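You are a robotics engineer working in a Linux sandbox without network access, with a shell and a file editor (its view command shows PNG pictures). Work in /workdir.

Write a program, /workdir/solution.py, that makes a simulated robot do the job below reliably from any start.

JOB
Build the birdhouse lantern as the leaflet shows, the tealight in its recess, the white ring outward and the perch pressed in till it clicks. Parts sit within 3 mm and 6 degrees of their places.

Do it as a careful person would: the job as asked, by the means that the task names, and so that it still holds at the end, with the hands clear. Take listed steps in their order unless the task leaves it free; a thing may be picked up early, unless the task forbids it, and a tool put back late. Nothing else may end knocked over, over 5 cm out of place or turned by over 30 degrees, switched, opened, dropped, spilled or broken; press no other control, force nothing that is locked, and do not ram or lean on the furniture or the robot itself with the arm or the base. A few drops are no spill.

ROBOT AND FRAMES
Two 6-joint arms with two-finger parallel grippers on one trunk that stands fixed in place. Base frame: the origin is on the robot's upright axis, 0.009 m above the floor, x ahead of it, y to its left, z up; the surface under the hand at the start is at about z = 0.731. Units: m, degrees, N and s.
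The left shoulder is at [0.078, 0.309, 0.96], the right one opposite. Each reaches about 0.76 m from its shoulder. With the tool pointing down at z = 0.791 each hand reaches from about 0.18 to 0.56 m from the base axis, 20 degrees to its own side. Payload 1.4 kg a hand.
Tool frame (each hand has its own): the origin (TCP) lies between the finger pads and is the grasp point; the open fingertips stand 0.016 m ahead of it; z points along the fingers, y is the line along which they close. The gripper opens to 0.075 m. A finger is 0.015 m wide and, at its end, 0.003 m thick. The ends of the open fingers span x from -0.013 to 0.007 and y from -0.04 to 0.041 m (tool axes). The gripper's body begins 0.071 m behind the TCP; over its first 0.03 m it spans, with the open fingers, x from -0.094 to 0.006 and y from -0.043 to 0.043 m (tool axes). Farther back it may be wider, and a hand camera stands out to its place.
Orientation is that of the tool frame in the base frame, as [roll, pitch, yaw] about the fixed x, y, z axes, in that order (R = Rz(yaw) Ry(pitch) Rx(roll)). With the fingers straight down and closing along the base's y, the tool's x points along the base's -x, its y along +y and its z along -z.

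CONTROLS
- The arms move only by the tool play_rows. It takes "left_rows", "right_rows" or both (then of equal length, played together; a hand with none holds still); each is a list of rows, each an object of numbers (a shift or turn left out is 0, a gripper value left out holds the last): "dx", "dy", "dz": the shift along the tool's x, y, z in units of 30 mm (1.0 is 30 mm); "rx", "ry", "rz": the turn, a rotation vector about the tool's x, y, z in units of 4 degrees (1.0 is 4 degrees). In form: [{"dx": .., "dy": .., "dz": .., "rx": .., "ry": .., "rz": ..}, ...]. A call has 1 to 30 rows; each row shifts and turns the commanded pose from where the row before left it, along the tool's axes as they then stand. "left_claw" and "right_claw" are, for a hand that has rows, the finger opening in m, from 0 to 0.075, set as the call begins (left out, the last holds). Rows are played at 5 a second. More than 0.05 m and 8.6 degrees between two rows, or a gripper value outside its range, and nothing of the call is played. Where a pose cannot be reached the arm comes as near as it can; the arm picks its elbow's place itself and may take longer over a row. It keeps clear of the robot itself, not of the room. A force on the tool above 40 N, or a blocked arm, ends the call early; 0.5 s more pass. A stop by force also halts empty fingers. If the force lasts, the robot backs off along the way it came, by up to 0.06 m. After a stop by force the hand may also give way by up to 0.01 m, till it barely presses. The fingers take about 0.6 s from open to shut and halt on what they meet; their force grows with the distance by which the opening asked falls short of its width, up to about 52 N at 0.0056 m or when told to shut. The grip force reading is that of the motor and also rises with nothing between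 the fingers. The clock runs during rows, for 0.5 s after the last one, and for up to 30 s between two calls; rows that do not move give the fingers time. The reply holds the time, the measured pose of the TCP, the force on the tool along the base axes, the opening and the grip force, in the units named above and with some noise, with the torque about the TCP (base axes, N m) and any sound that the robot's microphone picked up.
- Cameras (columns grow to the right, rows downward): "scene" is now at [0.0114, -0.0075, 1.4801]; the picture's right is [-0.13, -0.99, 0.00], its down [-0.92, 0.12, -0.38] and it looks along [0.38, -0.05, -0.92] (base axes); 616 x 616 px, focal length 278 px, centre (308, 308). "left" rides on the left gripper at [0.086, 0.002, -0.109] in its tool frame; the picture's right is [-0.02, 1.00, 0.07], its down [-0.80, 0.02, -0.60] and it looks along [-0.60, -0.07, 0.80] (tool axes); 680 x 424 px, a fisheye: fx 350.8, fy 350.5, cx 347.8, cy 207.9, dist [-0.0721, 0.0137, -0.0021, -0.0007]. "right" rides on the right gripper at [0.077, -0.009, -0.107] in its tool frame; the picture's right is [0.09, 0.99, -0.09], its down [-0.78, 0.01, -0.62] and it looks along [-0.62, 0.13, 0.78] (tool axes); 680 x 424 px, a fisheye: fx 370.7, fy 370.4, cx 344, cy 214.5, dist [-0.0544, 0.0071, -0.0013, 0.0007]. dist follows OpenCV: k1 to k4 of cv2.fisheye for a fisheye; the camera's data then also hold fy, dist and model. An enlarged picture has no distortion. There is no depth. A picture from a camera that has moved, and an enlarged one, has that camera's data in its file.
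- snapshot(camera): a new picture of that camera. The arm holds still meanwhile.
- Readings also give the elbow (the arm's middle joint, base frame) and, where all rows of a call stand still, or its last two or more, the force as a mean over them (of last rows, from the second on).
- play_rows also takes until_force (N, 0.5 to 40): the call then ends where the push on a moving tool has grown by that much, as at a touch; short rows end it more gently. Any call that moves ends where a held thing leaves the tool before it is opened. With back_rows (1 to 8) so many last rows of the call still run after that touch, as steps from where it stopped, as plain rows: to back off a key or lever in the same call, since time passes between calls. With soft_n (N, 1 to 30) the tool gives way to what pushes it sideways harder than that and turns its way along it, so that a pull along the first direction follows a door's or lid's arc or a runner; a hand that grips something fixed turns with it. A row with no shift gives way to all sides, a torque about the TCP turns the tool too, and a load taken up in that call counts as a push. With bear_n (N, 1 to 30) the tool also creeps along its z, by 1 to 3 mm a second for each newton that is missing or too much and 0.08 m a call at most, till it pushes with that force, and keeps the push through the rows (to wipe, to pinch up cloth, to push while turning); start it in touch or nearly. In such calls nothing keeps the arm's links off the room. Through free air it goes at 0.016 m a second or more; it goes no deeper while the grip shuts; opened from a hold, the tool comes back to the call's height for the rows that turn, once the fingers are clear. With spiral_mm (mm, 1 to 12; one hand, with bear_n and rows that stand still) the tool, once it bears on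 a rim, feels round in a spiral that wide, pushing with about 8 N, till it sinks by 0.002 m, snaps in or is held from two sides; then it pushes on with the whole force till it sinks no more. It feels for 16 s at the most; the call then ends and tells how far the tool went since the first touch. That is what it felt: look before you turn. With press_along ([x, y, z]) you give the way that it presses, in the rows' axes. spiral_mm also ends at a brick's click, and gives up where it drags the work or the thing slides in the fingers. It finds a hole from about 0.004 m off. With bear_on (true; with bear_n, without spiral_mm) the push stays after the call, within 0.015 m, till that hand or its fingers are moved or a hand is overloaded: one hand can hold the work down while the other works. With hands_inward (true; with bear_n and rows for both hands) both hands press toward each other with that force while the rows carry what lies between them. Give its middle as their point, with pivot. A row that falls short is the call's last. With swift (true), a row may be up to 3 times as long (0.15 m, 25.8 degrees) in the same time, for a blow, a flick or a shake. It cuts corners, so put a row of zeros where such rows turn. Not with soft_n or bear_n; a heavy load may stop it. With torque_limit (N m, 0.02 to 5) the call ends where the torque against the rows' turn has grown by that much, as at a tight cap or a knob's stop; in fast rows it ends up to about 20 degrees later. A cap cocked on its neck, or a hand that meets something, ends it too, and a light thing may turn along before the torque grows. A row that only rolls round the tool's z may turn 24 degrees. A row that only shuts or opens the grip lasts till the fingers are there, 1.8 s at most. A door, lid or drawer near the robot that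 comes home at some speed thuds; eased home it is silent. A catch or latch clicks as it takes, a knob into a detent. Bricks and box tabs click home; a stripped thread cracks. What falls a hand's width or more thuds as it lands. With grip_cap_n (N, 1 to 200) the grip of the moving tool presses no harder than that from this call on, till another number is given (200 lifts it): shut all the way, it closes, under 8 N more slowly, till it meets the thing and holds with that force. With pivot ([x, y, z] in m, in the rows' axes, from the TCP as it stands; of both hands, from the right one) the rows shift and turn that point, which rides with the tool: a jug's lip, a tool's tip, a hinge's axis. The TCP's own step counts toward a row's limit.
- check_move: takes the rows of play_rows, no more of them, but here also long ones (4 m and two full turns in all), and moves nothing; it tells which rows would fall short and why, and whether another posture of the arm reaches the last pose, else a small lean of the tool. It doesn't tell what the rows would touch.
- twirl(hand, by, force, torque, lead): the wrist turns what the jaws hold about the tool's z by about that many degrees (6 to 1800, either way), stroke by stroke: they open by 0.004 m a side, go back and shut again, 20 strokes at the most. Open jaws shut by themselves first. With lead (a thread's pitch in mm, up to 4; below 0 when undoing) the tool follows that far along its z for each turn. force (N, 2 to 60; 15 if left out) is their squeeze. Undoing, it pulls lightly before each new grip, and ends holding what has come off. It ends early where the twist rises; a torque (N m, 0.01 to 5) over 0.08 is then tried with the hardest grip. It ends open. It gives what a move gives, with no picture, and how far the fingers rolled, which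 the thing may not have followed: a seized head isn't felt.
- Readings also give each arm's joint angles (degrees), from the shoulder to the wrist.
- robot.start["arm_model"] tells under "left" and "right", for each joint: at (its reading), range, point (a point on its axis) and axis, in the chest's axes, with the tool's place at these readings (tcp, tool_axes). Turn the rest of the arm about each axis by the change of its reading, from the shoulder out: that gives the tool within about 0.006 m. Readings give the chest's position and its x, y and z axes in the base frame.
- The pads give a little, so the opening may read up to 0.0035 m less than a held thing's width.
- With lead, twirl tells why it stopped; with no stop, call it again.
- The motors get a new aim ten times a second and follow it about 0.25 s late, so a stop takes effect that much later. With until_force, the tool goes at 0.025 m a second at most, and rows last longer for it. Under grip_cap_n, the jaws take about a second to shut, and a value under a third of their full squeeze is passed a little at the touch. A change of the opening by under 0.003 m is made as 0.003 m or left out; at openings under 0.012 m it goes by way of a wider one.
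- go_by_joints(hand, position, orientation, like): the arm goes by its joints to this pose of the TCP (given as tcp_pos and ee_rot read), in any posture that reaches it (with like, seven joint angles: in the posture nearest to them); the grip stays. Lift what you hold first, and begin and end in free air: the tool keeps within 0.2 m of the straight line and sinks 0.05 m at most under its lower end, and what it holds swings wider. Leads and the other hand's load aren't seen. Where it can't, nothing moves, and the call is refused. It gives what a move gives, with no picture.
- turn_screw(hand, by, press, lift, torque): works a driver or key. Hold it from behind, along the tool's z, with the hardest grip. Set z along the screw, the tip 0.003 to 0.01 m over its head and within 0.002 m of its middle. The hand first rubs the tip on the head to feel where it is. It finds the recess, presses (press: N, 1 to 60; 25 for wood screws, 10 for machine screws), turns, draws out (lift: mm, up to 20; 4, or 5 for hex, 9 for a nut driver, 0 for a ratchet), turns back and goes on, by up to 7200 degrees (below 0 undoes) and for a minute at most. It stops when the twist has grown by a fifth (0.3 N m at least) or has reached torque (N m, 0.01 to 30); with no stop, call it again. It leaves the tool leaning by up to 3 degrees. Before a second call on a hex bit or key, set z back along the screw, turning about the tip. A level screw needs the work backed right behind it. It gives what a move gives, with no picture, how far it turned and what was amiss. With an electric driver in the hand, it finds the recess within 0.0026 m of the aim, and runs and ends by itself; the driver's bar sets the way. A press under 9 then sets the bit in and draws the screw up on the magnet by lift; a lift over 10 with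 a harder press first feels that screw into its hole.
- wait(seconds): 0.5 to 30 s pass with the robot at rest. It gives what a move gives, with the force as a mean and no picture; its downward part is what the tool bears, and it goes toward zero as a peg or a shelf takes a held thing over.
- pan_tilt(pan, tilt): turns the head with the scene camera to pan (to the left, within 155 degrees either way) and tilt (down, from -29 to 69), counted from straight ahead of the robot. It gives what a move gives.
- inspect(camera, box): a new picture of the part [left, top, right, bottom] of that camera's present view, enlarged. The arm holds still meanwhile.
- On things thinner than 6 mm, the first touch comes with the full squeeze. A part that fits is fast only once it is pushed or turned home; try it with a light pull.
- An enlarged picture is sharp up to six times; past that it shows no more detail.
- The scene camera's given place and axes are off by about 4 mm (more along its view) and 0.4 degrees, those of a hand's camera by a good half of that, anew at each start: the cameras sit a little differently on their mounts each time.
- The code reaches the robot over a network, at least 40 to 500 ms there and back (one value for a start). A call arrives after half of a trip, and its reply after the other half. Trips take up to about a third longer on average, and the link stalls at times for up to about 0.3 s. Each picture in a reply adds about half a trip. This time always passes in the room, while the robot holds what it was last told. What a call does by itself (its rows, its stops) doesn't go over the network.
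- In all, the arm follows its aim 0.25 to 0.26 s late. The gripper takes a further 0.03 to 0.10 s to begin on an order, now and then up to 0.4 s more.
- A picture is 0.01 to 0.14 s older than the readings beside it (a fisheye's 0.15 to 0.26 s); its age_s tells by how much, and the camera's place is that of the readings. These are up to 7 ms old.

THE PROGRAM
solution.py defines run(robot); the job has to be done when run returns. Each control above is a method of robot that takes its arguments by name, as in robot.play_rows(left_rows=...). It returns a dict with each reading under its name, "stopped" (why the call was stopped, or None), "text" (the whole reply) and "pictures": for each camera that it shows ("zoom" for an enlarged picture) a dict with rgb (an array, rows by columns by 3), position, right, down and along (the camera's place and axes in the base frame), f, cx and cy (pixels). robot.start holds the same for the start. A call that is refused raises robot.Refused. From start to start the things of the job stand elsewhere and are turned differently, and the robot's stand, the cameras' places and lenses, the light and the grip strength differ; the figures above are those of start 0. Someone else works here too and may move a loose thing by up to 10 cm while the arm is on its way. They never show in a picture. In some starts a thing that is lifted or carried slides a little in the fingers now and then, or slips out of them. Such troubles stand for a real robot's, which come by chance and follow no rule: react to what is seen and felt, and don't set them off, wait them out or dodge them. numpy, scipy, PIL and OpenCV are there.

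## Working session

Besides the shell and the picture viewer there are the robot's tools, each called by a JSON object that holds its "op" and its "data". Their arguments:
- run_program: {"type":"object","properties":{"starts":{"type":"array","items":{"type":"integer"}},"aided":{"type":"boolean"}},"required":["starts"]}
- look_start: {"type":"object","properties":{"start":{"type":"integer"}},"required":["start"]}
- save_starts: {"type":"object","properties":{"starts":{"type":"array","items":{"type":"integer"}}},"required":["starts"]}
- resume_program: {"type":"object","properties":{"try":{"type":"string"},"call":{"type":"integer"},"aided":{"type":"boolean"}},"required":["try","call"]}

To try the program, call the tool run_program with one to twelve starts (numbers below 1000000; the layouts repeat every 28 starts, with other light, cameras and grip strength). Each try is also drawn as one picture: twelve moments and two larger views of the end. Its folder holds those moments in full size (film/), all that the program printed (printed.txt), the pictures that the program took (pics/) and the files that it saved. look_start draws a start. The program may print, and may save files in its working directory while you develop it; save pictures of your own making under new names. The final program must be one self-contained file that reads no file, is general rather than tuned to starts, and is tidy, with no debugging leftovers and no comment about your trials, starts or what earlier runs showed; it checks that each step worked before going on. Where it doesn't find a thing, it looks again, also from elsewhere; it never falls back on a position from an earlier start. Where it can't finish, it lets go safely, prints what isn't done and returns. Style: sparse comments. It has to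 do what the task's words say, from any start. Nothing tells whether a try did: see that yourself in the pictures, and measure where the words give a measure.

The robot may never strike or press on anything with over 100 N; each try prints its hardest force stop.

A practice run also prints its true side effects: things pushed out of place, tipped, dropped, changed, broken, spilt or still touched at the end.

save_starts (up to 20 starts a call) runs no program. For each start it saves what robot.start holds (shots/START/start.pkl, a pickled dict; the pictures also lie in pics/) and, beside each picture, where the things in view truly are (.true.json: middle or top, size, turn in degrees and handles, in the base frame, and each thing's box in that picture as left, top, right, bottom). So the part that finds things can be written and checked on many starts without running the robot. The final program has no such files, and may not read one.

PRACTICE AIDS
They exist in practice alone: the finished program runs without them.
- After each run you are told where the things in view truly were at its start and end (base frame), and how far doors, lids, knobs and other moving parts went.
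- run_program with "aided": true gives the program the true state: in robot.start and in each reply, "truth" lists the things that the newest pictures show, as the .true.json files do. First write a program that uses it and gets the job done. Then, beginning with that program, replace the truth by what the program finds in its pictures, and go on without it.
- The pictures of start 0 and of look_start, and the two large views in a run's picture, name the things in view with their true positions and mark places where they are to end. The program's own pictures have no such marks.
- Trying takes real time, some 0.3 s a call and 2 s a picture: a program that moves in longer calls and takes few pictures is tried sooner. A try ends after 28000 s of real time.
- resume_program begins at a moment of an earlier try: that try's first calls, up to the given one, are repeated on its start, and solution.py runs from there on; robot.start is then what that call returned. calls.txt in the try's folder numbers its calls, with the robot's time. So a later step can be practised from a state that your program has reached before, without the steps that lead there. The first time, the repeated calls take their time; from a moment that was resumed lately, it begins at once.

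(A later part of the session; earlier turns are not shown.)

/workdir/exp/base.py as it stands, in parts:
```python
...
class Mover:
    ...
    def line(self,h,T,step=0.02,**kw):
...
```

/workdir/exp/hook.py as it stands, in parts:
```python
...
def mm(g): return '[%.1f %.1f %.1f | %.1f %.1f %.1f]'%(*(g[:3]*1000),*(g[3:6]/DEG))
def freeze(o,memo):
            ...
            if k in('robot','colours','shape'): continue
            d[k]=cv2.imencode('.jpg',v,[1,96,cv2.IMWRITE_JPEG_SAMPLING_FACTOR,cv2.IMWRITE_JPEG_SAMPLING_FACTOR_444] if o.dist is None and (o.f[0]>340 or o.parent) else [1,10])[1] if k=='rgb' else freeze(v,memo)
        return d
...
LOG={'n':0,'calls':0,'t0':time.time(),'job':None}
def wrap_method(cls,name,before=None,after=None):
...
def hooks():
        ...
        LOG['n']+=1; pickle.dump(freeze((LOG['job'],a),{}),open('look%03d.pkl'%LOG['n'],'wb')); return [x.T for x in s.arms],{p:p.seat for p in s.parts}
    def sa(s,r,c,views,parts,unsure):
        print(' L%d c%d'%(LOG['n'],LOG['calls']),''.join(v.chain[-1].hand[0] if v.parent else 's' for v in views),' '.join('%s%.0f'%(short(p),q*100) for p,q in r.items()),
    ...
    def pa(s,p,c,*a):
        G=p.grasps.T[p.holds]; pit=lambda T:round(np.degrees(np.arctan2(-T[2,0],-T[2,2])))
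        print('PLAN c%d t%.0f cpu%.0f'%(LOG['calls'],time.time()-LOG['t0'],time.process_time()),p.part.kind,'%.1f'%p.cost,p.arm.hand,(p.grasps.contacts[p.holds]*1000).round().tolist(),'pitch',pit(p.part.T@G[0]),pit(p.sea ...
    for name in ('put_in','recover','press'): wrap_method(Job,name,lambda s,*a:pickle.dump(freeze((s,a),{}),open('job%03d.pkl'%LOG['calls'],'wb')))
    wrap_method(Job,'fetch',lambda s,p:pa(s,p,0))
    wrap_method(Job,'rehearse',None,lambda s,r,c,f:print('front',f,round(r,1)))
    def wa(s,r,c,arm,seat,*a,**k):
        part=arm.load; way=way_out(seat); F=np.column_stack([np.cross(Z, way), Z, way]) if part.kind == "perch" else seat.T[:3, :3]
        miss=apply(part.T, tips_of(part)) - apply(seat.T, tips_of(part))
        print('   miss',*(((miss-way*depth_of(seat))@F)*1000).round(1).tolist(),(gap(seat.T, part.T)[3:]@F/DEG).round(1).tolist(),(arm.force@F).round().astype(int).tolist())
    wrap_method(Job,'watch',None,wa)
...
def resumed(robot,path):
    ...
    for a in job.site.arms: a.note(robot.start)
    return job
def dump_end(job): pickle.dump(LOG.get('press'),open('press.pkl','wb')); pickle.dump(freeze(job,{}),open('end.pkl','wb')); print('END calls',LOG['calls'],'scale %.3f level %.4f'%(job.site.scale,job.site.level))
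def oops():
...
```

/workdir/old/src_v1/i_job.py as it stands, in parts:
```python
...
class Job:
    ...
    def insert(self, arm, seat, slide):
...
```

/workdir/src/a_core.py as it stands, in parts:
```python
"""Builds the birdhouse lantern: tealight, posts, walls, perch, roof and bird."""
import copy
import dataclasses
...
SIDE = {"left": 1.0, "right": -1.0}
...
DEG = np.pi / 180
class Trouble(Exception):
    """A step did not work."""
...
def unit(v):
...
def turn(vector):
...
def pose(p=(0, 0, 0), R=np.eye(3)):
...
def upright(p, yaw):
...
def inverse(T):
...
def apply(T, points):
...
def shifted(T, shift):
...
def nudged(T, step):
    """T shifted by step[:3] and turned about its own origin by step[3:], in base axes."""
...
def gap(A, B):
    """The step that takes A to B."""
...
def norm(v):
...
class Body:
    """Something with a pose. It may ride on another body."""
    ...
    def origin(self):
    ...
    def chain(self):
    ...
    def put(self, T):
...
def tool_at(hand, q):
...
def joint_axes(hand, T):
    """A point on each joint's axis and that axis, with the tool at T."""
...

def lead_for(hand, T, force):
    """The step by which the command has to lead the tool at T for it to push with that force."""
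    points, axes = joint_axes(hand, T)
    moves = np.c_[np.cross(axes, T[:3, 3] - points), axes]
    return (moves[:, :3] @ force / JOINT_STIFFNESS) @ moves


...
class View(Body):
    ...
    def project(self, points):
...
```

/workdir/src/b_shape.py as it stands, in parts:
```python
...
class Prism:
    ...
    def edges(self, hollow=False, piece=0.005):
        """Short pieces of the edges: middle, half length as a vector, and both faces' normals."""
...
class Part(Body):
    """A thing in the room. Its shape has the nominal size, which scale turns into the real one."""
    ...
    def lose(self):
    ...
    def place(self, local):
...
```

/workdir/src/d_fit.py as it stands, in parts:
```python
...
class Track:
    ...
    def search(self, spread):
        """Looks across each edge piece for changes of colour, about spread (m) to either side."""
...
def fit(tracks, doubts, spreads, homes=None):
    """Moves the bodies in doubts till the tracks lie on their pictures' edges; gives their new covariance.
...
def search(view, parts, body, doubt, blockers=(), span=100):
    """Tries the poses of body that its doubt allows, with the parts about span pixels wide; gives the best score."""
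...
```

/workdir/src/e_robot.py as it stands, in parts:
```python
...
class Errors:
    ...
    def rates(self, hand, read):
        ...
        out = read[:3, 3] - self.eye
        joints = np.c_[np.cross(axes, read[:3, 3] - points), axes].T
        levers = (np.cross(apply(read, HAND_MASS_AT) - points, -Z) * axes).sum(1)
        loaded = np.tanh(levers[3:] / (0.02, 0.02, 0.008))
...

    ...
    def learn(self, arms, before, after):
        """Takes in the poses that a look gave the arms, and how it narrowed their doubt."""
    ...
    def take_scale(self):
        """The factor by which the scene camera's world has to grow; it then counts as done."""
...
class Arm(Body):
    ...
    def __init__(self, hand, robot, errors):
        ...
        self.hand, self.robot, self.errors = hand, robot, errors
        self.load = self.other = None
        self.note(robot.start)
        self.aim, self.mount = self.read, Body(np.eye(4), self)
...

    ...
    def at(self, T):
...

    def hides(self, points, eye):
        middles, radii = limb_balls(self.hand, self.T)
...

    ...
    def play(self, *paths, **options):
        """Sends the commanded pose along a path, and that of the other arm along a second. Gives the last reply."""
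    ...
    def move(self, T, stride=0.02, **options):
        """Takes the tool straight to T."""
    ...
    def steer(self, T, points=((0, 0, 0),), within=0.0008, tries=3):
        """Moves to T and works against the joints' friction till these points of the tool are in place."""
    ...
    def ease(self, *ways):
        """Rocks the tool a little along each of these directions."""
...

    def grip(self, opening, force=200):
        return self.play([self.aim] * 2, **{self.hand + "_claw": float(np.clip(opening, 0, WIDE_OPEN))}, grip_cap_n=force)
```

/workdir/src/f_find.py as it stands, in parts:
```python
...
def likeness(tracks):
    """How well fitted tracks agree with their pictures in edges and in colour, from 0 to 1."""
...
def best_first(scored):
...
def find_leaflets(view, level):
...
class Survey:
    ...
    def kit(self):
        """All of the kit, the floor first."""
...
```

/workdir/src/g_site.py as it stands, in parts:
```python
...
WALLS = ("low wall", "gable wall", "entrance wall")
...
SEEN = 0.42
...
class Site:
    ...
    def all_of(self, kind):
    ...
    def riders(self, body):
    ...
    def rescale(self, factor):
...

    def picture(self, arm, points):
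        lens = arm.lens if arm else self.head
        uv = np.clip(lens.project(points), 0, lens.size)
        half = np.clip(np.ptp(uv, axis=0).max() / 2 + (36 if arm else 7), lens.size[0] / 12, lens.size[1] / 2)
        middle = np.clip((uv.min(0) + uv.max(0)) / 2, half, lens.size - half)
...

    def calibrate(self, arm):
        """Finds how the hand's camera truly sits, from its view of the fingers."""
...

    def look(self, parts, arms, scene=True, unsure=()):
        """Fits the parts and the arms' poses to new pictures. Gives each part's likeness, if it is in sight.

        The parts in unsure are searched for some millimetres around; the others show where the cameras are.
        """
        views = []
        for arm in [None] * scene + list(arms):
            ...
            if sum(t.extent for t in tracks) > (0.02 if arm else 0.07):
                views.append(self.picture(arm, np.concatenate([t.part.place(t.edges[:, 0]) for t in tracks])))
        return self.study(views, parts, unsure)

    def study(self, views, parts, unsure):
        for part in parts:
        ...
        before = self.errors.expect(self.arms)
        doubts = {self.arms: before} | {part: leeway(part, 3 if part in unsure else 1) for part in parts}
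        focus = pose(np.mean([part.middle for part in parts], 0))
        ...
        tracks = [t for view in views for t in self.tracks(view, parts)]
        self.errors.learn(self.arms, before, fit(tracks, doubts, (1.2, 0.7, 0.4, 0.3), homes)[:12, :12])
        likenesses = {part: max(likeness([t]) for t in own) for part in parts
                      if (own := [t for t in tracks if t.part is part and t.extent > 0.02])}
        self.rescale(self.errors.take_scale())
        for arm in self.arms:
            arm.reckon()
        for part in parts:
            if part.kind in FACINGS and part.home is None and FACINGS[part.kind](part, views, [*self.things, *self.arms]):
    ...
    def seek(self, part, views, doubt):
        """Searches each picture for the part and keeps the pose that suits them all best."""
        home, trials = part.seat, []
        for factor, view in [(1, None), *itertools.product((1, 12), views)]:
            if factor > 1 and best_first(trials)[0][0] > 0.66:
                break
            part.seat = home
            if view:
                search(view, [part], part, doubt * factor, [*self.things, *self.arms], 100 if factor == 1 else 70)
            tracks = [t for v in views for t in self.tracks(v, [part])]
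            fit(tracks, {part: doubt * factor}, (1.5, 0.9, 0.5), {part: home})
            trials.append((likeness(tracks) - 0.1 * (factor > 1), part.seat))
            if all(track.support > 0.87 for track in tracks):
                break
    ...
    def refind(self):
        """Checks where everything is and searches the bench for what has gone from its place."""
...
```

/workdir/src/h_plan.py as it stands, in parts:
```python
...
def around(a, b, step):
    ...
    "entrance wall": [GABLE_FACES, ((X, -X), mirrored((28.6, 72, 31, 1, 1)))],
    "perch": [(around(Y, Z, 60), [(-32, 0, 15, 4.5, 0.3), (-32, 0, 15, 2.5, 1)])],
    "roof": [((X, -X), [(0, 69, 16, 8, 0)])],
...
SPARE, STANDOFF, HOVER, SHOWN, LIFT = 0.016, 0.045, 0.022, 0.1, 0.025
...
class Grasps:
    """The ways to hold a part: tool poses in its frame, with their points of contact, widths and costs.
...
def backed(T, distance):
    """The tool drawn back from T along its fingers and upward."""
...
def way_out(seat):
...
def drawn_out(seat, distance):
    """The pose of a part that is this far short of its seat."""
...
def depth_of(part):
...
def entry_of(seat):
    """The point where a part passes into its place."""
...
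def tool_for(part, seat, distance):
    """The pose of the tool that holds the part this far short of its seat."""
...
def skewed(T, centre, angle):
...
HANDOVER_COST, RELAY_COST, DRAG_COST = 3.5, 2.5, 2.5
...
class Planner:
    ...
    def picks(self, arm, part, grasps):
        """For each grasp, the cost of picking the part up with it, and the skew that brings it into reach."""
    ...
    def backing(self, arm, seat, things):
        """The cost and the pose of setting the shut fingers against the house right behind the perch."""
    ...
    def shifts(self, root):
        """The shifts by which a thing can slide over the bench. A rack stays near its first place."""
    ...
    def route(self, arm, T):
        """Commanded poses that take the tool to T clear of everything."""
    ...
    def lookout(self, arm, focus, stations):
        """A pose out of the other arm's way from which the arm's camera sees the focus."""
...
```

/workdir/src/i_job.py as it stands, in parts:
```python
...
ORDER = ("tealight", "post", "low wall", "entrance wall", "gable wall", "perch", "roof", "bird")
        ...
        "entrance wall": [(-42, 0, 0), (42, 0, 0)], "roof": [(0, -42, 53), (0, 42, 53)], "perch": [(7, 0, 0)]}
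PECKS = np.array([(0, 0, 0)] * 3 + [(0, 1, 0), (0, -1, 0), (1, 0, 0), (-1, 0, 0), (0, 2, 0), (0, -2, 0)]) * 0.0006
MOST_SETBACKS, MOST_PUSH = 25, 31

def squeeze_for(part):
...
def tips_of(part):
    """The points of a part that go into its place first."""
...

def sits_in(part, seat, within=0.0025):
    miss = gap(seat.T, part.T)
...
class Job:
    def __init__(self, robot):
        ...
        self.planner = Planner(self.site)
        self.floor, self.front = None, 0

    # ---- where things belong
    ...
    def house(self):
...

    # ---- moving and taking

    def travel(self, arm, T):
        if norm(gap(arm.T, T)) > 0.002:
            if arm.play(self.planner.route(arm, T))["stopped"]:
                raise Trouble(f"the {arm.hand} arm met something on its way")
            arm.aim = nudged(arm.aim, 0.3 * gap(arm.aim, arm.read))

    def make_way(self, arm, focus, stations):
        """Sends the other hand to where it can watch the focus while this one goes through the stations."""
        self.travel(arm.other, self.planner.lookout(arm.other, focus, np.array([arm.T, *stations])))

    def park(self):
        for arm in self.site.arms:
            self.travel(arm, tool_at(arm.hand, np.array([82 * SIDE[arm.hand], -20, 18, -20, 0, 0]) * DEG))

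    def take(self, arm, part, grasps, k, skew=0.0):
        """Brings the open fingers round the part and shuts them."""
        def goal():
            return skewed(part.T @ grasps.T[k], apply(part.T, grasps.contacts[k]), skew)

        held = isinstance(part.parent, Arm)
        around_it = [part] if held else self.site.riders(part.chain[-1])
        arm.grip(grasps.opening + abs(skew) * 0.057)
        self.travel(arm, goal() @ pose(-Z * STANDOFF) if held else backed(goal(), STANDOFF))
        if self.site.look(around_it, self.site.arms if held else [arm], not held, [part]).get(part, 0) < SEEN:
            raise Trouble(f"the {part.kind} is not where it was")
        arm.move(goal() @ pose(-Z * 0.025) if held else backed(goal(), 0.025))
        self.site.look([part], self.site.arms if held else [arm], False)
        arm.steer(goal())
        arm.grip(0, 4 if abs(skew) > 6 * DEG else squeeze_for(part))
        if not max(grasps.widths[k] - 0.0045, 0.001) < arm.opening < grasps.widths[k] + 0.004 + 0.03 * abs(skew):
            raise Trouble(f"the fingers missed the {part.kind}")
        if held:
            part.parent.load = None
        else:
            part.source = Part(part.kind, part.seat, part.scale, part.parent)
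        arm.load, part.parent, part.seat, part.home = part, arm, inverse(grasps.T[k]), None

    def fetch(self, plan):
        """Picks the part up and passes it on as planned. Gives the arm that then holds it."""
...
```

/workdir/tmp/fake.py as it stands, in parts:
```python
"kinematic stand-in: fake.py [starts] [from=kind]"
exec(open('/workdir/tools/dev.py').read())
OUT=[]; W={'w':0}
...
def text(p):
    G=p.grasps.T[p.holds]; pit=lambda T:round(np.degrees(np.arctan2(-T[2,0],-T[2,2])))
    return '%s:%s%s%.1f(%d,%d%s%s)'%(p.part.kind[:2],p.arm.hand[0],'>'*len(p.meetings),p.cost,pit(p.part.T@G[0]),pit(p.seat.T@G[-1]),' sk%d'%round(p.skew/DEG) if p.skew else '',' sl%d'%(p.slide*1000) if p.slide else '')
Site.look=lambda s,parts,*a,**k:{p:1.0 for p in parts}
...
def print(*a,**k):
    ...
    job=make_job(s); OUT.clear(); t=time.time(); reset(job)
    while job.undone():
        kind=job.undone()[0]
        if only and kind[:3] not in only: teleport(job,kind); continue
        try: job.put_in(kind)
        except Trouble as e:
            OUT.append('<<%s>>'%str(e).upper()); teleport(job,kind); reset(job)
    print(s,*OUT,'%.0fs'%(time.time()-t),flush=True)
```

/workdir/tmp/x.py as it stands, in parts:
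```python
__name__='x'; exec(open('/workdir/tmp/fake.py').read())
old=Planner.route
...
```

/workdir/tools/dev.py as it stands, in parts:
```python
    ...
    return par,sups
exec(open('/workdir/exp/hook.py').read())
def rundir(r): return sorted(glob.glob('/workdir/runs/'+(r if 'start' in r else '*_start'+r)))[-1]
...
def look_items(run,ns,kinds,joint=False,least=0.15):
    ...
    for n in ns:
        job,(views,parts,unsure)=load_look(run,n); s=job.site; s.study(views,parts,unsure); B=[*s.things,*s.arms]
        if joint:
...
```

```bash
cd /workdir && python3 - <<'EOF'
import sys; sys.path.insert(0,'/workdir/tools')
from ed import sub
sub('/workdir/src/h_plan.py','[(around(Y, Z, 60), [(-32','[((Y, -Y), [(-32')
j='/workdir/src/i_job.py'
s=open(j).read()
a=s.index('    # ---- moving and taking')
s=s[:a]+'''    # ---- moving and taking

    def travel(self, arm, T):
        if norm(gap(arm.T, T)) > 0.002:
            if arm.play(self.planner.route(arm, T))["stopped"]:
                raise Trouble(f"the {arm.hand} arm met something on its way")
            arm.aim = nudged(arm.aim, 0.3 * gap(arm.aim, arm.read))

    def make_way(self, arm, focus, stations):
        """Sends the other hand to where it can watch the focus while this one goes through the stations."""
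        self.travel(arm.other, self.planner.lookout(arm.other, focus, np.array([arm.T, *stations])))

    def park(self):
        for arm in sorted(self.site.arms, key=lambda arm: -arm.origin[2]):
            self.travel(arm, tool_at(arm.hand, np.array([82 * SIDE[arm.hand], -20, 18, -20, 0, 0]) * DEG))

    def close_in(self, arm, part):
        """Looks at a part that the arm is about to touch."""
        if isinstance(part.parent, Arm):
            seen = self.site.look([part], self.site.arms, False, [part])
        else:
            seen = self.site.look(self.site.riders(part.chain[-1]), [arm], True, [part])
        if seen.get(part, 0) < SEEN:
            raise Trouble(f"the {part.kind} is not where it was")

    def take(self, arm, part, grasps, k, skew=0.0):
        """Brings the open fingers round the part and shuts them."""
        def goal(short=0.0):
            T = skewed(part.T @ grasps.T[k], apply(part.T, grasps.contacts[k]), skew)
            return T @ pose(-Z * short) if held else backed(T, short)

        held, self.hold = isinstance(part.parent, Arm), grasps.T[k]
        arm.grip(grasps.openings[k] + abs(skew) * 0.057)
        self.travel(arm, goal(STANDOFF))
        self.close_in(arm, part)
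        if not alike(arm.T, goal(STANDOFF), 0.025):
            raise Trouble(f"the {part.kind} has shifted")
        arm.move(goal(0.025))
        self.site.look([part], self.site.arms if held else [arm], False)
        arm.steer(goal())
        arm.grip(0, 4 if part.parent and abs(skew) > 6 * DEG else squeeze_for(part))
        if not max(grasps.widths[k] - 0.0045, 0.001) < arm.opening < grasps.widths[k] + 0.004 + 0.03 * abs(skew):
            raise Trouble(f"the fingers missed the {part.kind}")
        if held:
            part.parent.load = None
        else:
            part.source = Part(part.kind, part.seat, part.scale, part.parent)
        arm.load, part.parent, part.seat, part.home = part, arm, inverse(grasps.T[k]), None

    def fetch(self, plan):
        """Picks the part up and passes it on as planned. Gives the arm that then holds it."""
        arm, part, grasps = plan.arm, plan.part, plan.grasps
        self.hold = grasps.T[plan.holds[0]]
        if part.parent is not arm:
            places = [part] if plan.meetings else [part, plan.seat]
            self.make_way(arm, entry_of(plan.seat), [place.T @ self.hold for place in places])
            self.take(arm, part, grasps, plan.holds[0], plan.skew)
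            arm.move(shifted(arm.T, Z * LIFT), 0.007)
            arm.grip(0, squeeze_for(part))
            self.check_hold(arm)
        for k, meeting in zip(plan.holds[1:], plan.meetings):
            self.make_way(arm, meeting[:3, 3], [meeting])
            self.travel(arm, meeting)
            self.take(arm.other, part, grasps, k)
            arm.grip(arm.opening + SPARE)
            arm.move(arm.T @ pose(-Z * STANDOFF))
            arm = arm.other
            self.check_hold(arm)
        return arm

    def check_hold(self, arm, setting=()):
        """Finds how the part sits in the hand: by its own camera, or by all of them in a setting of other parts."""
        part = arm.load
        seen = self.site.look([*setting, part], self.site.arms if setting else [arm], bool(setting), [part])
        if seen.get(part, 1) < SEEN or not alike(inverse(part.seat), self.hold, 0.01):
            raise Trouble(f"the {part.kind} does not sit in the hand as planned")

    # ---- rearranging

    def set_down(self, arm, place):
        part = arm.load
        self.make_way(arm, place.origin, [place.T @ self.hold])
        self.travel(arm, shifted(place.T, Z * HOVER) @ inverse(part.seat))
        self.check_hold(arm, [self.floor])
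        arm.steer(shifted(place.T, Z * 0.006) @ inverse(part.seat))
        arm.move(shifted(place.T, -Z * 0.002) @ inverse(part.seat), 0.002)
        arm.load, part.parent, part.seat = None, None, place.seat
        arm.grip(arm.opening + SPARE)
        arm.move(backed(arm.T, STANDOFF))
        self.close_in(arm, part)

    def drag(self, arm, root, T, shift):
        """Slides a thing over the bench by a fingertip on its top."""
        touch = Body(inverse(root.T) @ T, root)
        self.make_way(arm, root.middle, [T, shifted(T, shift)])
        arm.grip(0)
        self.travel(arm, shifted(T, Z * HOVER))
        self.close_in(arm, root)
        arm.steer(shifted(touch.T, Z * 0.003))
        lead = lead_for(arm.hand, arm.read, 2 * unit(shift) - 5 * Z) - np.r_[Z, 0 * Z] * 0.004
        arm.play(nudged(arm.aim, np.linspace(0.2, 1, 5)[:, None] * lead))
        arm.play(shifted(arm.aim, np.linspace(0.05, 1, 20)[:, None] * shift))
        arm.play(nudged(arm.aim, np.linspace(0.2, 1, 5)[:, None] * gap(arm.aim, shifted(arm.read, Z * HOVER))))
        self.review()

    def bring_nearer(self, plan):
        """Slides the part, or its rack, to where it is easier to take. Tells whether there was such a place."""
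        part, root, planner = plan.part, plan.part.chain[-1], self.planner
        if isinstance(root, Arm) or plan.cost < 2 * DRAG_COST or self.drags[root] >= MOST_DRAGS:
            return False
        home, grasps = root.seat, Grasps(part)

        def after(shift, cost):
            root.seat = shifted(home, shift)
            result, root.seat = cost(), home
            return result

        def picking():
            return min(planner.picks(arm, part, grasps)[0].min() for arm in self.site.arms)

        options = []
        for shift in sorted(planner.shifts(root), key=lambda shift: after(shift, picking))[:3]:
            cost = DRAG_COST + after(shift, lambda: self.next_plan(part.kind).cost)
            if cost < plan.cost:
                extra, arm, T = planner.drag(root, shift)
                options.append((cost + extra / 2, arm, T, shift))
        cost, arm, T, shift = min(options, key=lambda option: option[0], default=[np.inf] * 4)
        if cost < plan.cost:
            self.drags[root] += 1
            self.drag(arm, root, T, shift)
        return cost < plan.cost

    # ---- putting in

    def aim_for(self, seat):
        """Sets a wall's seat between the grooves as the posts truly stand."""
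        if seat.kind in WALLS:
            posts = [part for part in self.house() if part.kind == "post"]
            grooves = np.concatenate([post.place([(0.008, 0, 0.08), (0, 0.008, 0.08)]) for post in posts])
            a, b = (grooves[norm(grooves - tip).argmin()] for tip in apply(seat.T, tips_of(seat)))
            seat.put(upright((a + b) / 2 - Z * depth_of(seat), np.arctan2(*(b - a)[1::-1])))

    def watch(self, arm, seat, touching=False):
        """Looks at the house and the held part. Gives how far the part's tips are from their places.

        The perch is mostly hidden at its hole, so it counts as firm in the hand.
        """
        part, firm = arm.load, seat.kind == "perch"
        seen = self.site.look([*self.house(), part], self.site.arms, not touching, [] if firm else [part], touching)
        self.aim_for(seat)
        misses = apply(part.T, tips_of(part)) - apply(seat.T, tips_of(part))
        self.site.reckon()
        if max(seen.pop(part, 0), firm) < SEEN or max(seen.values(), default=0) < SEEN:
            raise Trouble(f"the {part.kind} or its place is not where it should be")
        if not alike(inverse(part.seat), self.hold, 0.013):
            raise Trouble(f"the {part.kind} has slid in the hand")
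        return misses

    def peck(self, arm, seat):
        """Lines the held part up with its place and sets it a little way in, again and again till it goes."""
        part, depth, way = arm.load, depth_of(seat), way_out(seat)
        across = 2 * np.array([np.cross(Z, way), Z]) if part.kind == "perch" else seat.T[:3, :2].T
        dip, drift = min(0.007, 0.8 * depth), np.zeros(3)
        for offset in PECKS:
            aside, tips = offset @ across - drift, apply(part.seat, tips_of(part))
            arm.steer(tool_for(part, seat, depth + 0.005), tips)
            self.watch(arm, seat)
            arm.steer(shifted(tool_for(part, seat, depth + 0.0015), aside), tips, 0.0003, 6)
            inside = shifted(tool_for(part, seat, depth - dip), aside)
            if arm.move(inside, 0.0012, until_force=7)["stopped"]:
                arm.ease(*unit(across))
                arm.move(shifted(arm.T, -way * 0.002), 0.001)
            misses = self.watch(arm, seat, True)
            if (misses @ way).max() < depth - 0.4 * dip:
                return
            drift = np.clip(0.8 * drift + 0.45 * np.cross(way, np.cross(misses.mean(0), way)), -0.002, 0.002)
            arm.move(shifted(arm.T, way * 0.005), 0.003)
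        raise Trouble(f"the {part.kind} does not go in")

    def lower(self, arm, seat, slide):
        """Takes the part down into its place in stages, easing it sideways where it binds."""
        part, depth = arm.load, depth_of(seat)
        self.make_way(arm, entry_of(seat), [tool_for(part, seat, height) for height in (0, depth + HOVER)])
        self.travel(arm, tool_for(part, seat, depth + HOVER))
        self.watch(arm, seat)
        self.peck(arm, seat)
        for height in np.arange(depth - 0.02, slide + 0.008, -0.022):
            arm.ease(seat.T[:3, 1])
            arm.move(tool_for(part, seat, height), 0.005, until_force=9)
        for _ in range(5):
            arm.move(tool_for(part, seat, slide - 0.0005), 0.003, until_force=9)
            if self.watch(arm, seat, True)[:, 2].max() < slide + 0.0025:
                return
            arm.ease(seat.T[:3, 0], seat.T[:3, 1])
        raise Trouble(f"the {part.kind} sticks")

    def back_up(self, arm, seat):
        """Sets the arm's shut fingers against the gable wall, right behind the perch. Gives their place on it."""
        (wall,), way = self.site.all_of("gable wall"), way_out(seat)
        cost, T = self.planner.backing(arm, seat, [*self.site.things, arm.other])
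        if not np.isfinite(cost):
            raise Trouble("the house can't be held from behind")
        back = Body(inverse(wall.T) @ T, wall)
        arm.grip(0)
        self.travel(arm, shifted(back.T, -way * HOVER))
        self.watch(arm.other, seat)
        arm.steer(shifted(back.T, -way * 0.0015))
        return back

    def squeeze(self, arm, seat, back):
        """Lets both hands push harder and harder along the perch's line. Tells whether it clicked."""
        arms, ways = (arm, arm.other), np.outer((-1, 1), way_out(seat))
        for step in range(30):
            if step % 3 == 2:
                self.watch(arm, seat, True)
            errors = np.array([gap(arm.T, tool_for(arm.load, seat, 0)), gap(arm.other.T, back.T)])
            errors[:, :3] -= ways * (errors[:, :3] * ways).sum() / 2
            reply = arm.play(*([nudged(a.aim, 0.7 * error + lead_for(a.hand, a.read, 1.8 * way))]
                               for a, error, way in zip(arms, errors, ways)))
            if "click" in reply["text"] or "snap" in reply["text"]:
                return True
            if reply["stopped"] or (arm.force - arm.other.force) @ ways[1] > 2 * MOST_PUSH:
                break
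        return False

    def press(self, arm, seat):
        """Pushes the perch home while the other hand backs the house."""
        part, depth, way = arm.load, depth_of(seat), way_out(seat)
        shown = shifted(tool_for(part, seat, depth + HOVER), Z * SHOWN)
        self.make_way(arm, (shown @ part.seat)[:3, 3], [shown])
        self.travel(arm, shown)
        self.check_hold(arm, self.house())
        self.travel(arm, tool_for(part, seat, depth + HOVER))
        back = self.back_up(arm.other, seat)
        try:
            self.peck(arm, seat)
            clicked = self.squeeze(arm, seat, back)
        finally:
            arm.play(*(nudged(a.aim, np.linspace(0.1, 1, 10)[:, None] * gap(a.aim, a.read)) for a in (arm, arm.other)))
            arm.other.move(shifted(arm.other.T, -way * HOVER))
        if not clicked:
            raise Trouble("the perch did not click")

    def draw_back(self, arm, seat):
        """Takes a held part that is at its place out of it again."""
        if arm.load:
            way, step = way_out(seat), gap(arm.load.T, drawn_out(seat, depth_of(seat) + HOVER))[:3]
            if step @ way > 0 and norm(np.cross(step, way)) < 0.02:
                arm.move(shifted(arm.T, way * (step @ way)), 0.006)

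    def put_in(self, arm, seat, slide):
        part = arm.load
        try:
            if part.kind == "perch":
                self.press(arm, seat)
            else:
                self.lower(arm, seat, slide)
        except Trouble:
            self.draw_back(arm, seat)
            raise
        arm.load, part.parent, part.seat, part.home = None, seat.parent, seat.seat, seat.seat
        arm.grip(arm.opening + SPARE - 0.003)
        arm.move(backed(arm.T, 0.035))
        if self.site.look(self.house(), self.site.arms, False, [part]).get(part, 0) < SEEN or not sits_in(part, seat):
            part.lose()
            raise Trouble(f"the {part.kind} did not stay in its place")

    # ---- the course of the work

    def step(self, kind):
        """Does the next thing that gets a part of this kind nearer to its place."""
        if kind == "entrance wall" and not self.front:
            self.front = min((1, -1), key=self.rehearse)
        plan = self.next_plan(kind)
        if self.bring_nearer(plan):
            return
        if not np.isfinite(plan.cost):
            raise Trouble(f"the {kind} is out of reach")
        try:
            arm = self.fetch(plan)
            if plan.seat.parent:
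                self.put_in(arm, plan.seat, plan.slide)
                self.planner.flops.clear()
            else:
                self.set_down(arm, plan.seat)
        except Trouble:
            self.planner.flops.append(self.hold)
            raise

    def take_stock(self):
        site = self.site
        self.park()
        survey = site.survey()
        site.leaflets = find_leaflets(survey.wide, site.level)
        survey.blockers += site.leaflets
        site.parts = survey.kit()
        site.first_places = {part: part.at(part.T) for part in site.parts if not part.parent}
        self.floor, site.scale = site.parts[0], site.parts[0].scale
        for arm in site.arms:
            site.calibrate(arm)

    def review(self):
        """Backs off and finds out how things stand."""
        for arm in self.site.arms:
            if not arm.load and arm.squeezing and arm.opening > 0.001:
                arm.grip(arm.opening + 0.012)
        self.park()
        self.site.refind()

    def undone(self):
        return [kind for kind in ORDER if self.loose(kind)]

    def build(self):
        self.take_stock()
        setbacks, settled = 0, True
        while self.undone() and setbacks < MOST_SETBACKS:
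            try:
                if settled:
                    self.step(self.undone()[0])
                else:
                    self.review()
                settled = True
            except Trouble as trouble:
                print("Setback:", trouble)
                setbacks, settled = setbacks + 1, False
        self.park()
'''
open(j,'w').write(s)
sub(j,'''PECKS = np.array([(0, 0, 0)] * 3 + [(0, 1, 0), (0, -1, 0), (1, 0, 0), (-1, 0, 0), (0, 2, 0), (0, -2, 0)]) * 0.0006
MOST_SETBACKS, MOST_PUSH = 25, 31''','''PECKS = np.array([(0, 0)] * 4 + [(0, 1), (0, -1), (1, 0), (-1, 0), (0, 0), (0, 0), (0, 2), (0, -2)]) * 0.0006
MOST_SETBACKS, MOST_DRAGS, MOST_PUSH = 25, 4, 31''')
sub(j,'''def sits_in(''','''def alike(A, B, within):
    """Whether two poses agree that closely, with a degree counting as a millimetre."""
    return norm(gap(A, B).reshape(2, 3) * [[1], [0.001 / DEG]]).max() < within


def sits_in(''')
sub(j,'''        self.floor, self.front = None, 0
''','''        self.floor, self.front, self.hold, self.drags = None, 0, None, collections.Counter()
''')
sub('/workdir/src/a_core.py','import copy','import collections\nimport copy')
e='/workdir/src/e_robot.py'
sub(e,'''        self.load = self.other = None
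''','''        self.load, self.other, self.squeezing = None, None, False
''')
sub(e,'''    def grip(self, opening, force=200):
''','''    def grip(self, opening, force=200):
        self.squeezing = opening == 0
''')
sub(e,'''    def hides(self, points, eye):''','''    def backlash(self):
        """How far a touch may move the tool within the play of its wrist, as a covariance."""
        moves = joint_moves(self.hand, self.read)[3:] * DEG
        return moves.T @ moves

    def hides(self, points, eye):''')
sub(e,'''        joints = np.c_[np.cross(axes, read[:3, 3] - points), axes].T
''','''        joints = joint_moves(hand, read).T
''')
sub('/workdir/src/a_core.py','''def lead_for(hand, T, force):
    """The step by which the command has to lead the tool at T for it to push with that force."""
    points, axes = joint_axes(hand, T)
    moves = np.c_[np.cross(axes, T[:3, 3] - points), axes]
''','''def joint_moves(hand, T):
    """The step of the tool at T for a turn of each joint."""
    points, axes = joint_axes(hand, T)
    return np.c_[np.cross(axes, T[:3, 3] - points), axes]


def lead_for(hand, T, force):
    """The step by which the command has to lead the tool at T for it to push with that force."""
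    moves = joint_moves(hand, T)
''')
g='/workdir/src/g_site.py'
sub(g,'''    def picture(self, arm, points):
        lens = arm.lens if arm else self.head
        uv = np.clip(lens.project(points), 0, lens.size)
''','''    def picture(self, arm, points, focus=()):
        """An enlarged picture of the points, as far as they are near those of the focus."""
        lens = arm.lens if arm else self.head
        uv = np.clip(lens.project(points), 0, lens.size)
        if len(focus):
            inner = lens.project(focus)
            uv = np.clip(uv, inner.min(0) - 90, inner.max(0) + 90)
''')
sub(g,'''    def look(self, parts, arms, scene=True, unsure=()):
        """Fits the parts and the arms' poses to new pictures. Gives each part's likeness, if it is in sight.

        The parts in unsure are searched for some millimetres around; the others show where the cameras are.
        """
''','''    def look(self, parts, arms, scene=True, unsure=(), touching=False):
        """Fits the parts and the arms' poses to new pictures. Gives each part's likeness, if it is in sight.

        The parts in unsure are searched for some millimetres around; the others show where the cameras are.
        The poses of arms that are touching something hold only till they are next reckoned.
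        """
''')
sub(g,'''                views.append(self.picture(arm, np.concatenate([t.part.place(t.edges[:, 0]) for t in tracks])))
        return self.study(views, parts, unsure)

    def study(self, views, parts, unsure):''','''                points = [t.part.place(t.edges[:, 0]) for t in tracks]
                focus = [p for t, own in zip(tracks, points) if t.part in unsure for p in own]
                views.append(self.picture(arm, np.concatenate(points), focus))
        return self.study(views, parts, unsure, touching)

    def reckon(self):
        for arm in self.arms:
            arm.reckon()

    def study(self, views, parts, unsure, touching=False):''')
sub(g,'''        doubts = {self.arms: before} | {''','''        play = block_diag(*(arm.backlash() * (touching and arm.squeezing) for arm in self.arms))
        doubts = {self.arms: before + play} | {''')
sub(g,'''        self.errors.learn(self.arms, before, fit(tracks, doubts, (1.2, 0.7, 0.4, 0.3), homes)[:12, :12])
''','''        after = fit(tracks, doubts, (1.2, 0.7, 0.4, 0.3), homes)[:12, :12]
''')
sub(g,'''        self.rescale(self.errors.take_scale())
        for arm in self.arms:
            arm.reckon()
''','''        if not touching:
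            self.errors.learn(self.arms, before, after)
            self.rescale(self.errors.take_scale())
            self.reckon()
''')
sub(g,'''        home, trials = part.seat, []
        for factor, view in [(1, None), *itertools.product((1, 12), views)]:
            if factor > 1 and best_first(trials)[0][0] > 0.66:
                break
            part.seat = home
            if view:
                search(view, [part], part, doubt * factor, [*self.things, *self.arms], 100 if factor == 1 else 70)
            tracks = [t for v in views for t in self.tracks(v, [part])]
            fit(tracks, {part: doubt * factor}, (1.5, 0.9, 0.5), {part: home})
            trials.append((likeness(tracks) - 0.1 * (factor > 1), part.seat))
''','''        starts, trials = [(1, 0, part.seat), (12, 0.1, part.seat)], []
        if isinstance(part.parent, Arm):
            starts += [(12, 0.18, pose(Z * 0.008, turn(Y * swivel * DEG)) @ shifted(part.seat, -Z * 0.008))
                       for swivel in (40, -40, 80, -80)]
        for (factor, handicap, home), view in [(starts[0], None), *itertools.product(starts, views)]:
            if factor > 1 and best_first(trials)[0][0] > 0.66:
                break
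            part.seat = home
            if view:
                search(view, [part], part, doubt * factor, [*self.things, *self.arms], 100 if factor == 1 else 70)
            tracks = [t for v in views for t in self.tracks(v, [part])]
            fit(tracks, {part: doubt * factor}, (1.5, 0.9, 0.5), {part: home})
            trials.append((likeness(tracks) - handicap, part.seat))
''')
h='/workdir/exp/hook.py'
sub(h,'def sa(s,r,c,views,parts,unsure):','def sa(s,r,c,views,parts,unsure,*a):')
sub(h,"('put_in','recover','press')","('step','review','press')")
sub(h,'''        miss=apply(part.T, tips_of(part)) - apply(seat.T, tips_of(part))
''','''        miss=r
''')
sub(h,"(o.f[0]>340 or o.parent) else","(o.f[0]>340 or o.size[0]!=616) else")
sub(h,"'slide',p.slide,(p.seat.seat[:2,3]*1000).round())","'slide',p.slide,(p.seat.seat[:2,3]*1000).round(),'' if p.seat.parent else 'RELAY')")
sub(h,"    wrap_method(Job,'rehearse'","    wrap_method(Job,'drag',lambda s,arm,root,T,shift:(print('DRAG c%d'%LOG['calls'],root.kind,arm.hand,(shift*1000).round()[:2]),root.T)[1],lambda s,r,c,arm,root,*a:print('dragged',mm(gap(c,root.T))))\n    wrap_method(Job,'rehearse'")
f='/workdir/tmp/fake.py'
sub(f,"    return job\n","    site.first_places={p:p.at(p.T) for p in site.parts if not p.parent}\n    return job\n")
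sub(f,"'>'*len(p.meetings),","'>'*len(p.meetings)+'_'*(not p.seat.parent),")
sub(f,"job.put_in(kind)","job.step(kind)")
sub(f,"teleport(job,kind); reset(job)","teleport(job,kind); reset(job); job.planner.flops.clear()")
sub(f,"SAFE=[]","Site.refind=lambda *a:None\nwrap_method(Job,'drag',lambda s,arm,root,T,shift:OUT.append('DRAG(%s %d %d)'%(root.kind[:3],*(shift[:2]*1000))))\nSAFE=[]")
sub(f,"    while job.undone():\n","    while job.undone() and len(OUT)<40:\n")
for t in ('near.py','look.py','dev.py'):
    p='/workdir/tools/'+t; s=open(p).read().replace('(views,parts,unsure)=','(views,parts,unsure,*more)=').replace('s.study(views,parts,unsure)','s.study(views,parts,unsure,*more)'); open(p,'w').write(s)
EOF
grep -n "cv2.imencode" exp/hook.py | cut -c1-260
cat > tools/fake.sh <<'EOF'
#!/bin/bash
cd /workdir; python3 tmp/fake.py $(seq 0 13) "$@" > tmp/o1 2>&1 & python3 tmp/fake.py $(seq 14 27) "$@" > tmp/o2 2>&1; wait; cat tmp/o1 tmp/o2
EOF
chmod +x tools/fake.sh; python3 tmp/fake.py 26 0
```

```text
12:            d[k]=cv2.imencode('.jpg',v,[1,96,cv2.IMWRITE_JPEG_SAMPLING_FACTOR,cv2.IMWRITE_JPEG_SAMPLING_FACTOR_444] if o.dist is None and (o.f[0]>340 or o.size[0]!=616) else [1,10])[1] if k=='rgb' else freeze(v,memo)
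26 <<THE TEALIGHT IS OUT OF REACH>> p p p p l l DRAG(wal -32 -19) DRAG(wal -32 -19) DRAG(wal -32 -19) DRAG(wal -32 -19) en:r>>10.0(-20,20 sk-5) ga:r1.9(50,50 sk-5) DRAG(per -40 0) DRAG(per -40 0) DRAG(per -40 0) DRAG(per -40 0) pe:r_10.6(10,10 sk-5) pe:r3.2(-10,-10) tightl-3 r DRAG(bir 69 -40) DRAG(bir 69 -40) DRAG(bir 69 -40) DRAG(bir 69 -40) bi:l>>25.1(20,20 sk-20) 125s
0 t p p po:l3.4(30,30 sk-5) po:r4.0(60,60 sk-5) l l en:r2.8(0,0 sk5) g DRAG(per 20 -34) DRAG(per 20 -34) DRAG(per 20 -34) DRAG(per 20 -34) pe:r_9.8(-20,-20 sk-5) pe:r2.7(-30,-30) r bi:r>6.3(30,-10) 50s
```

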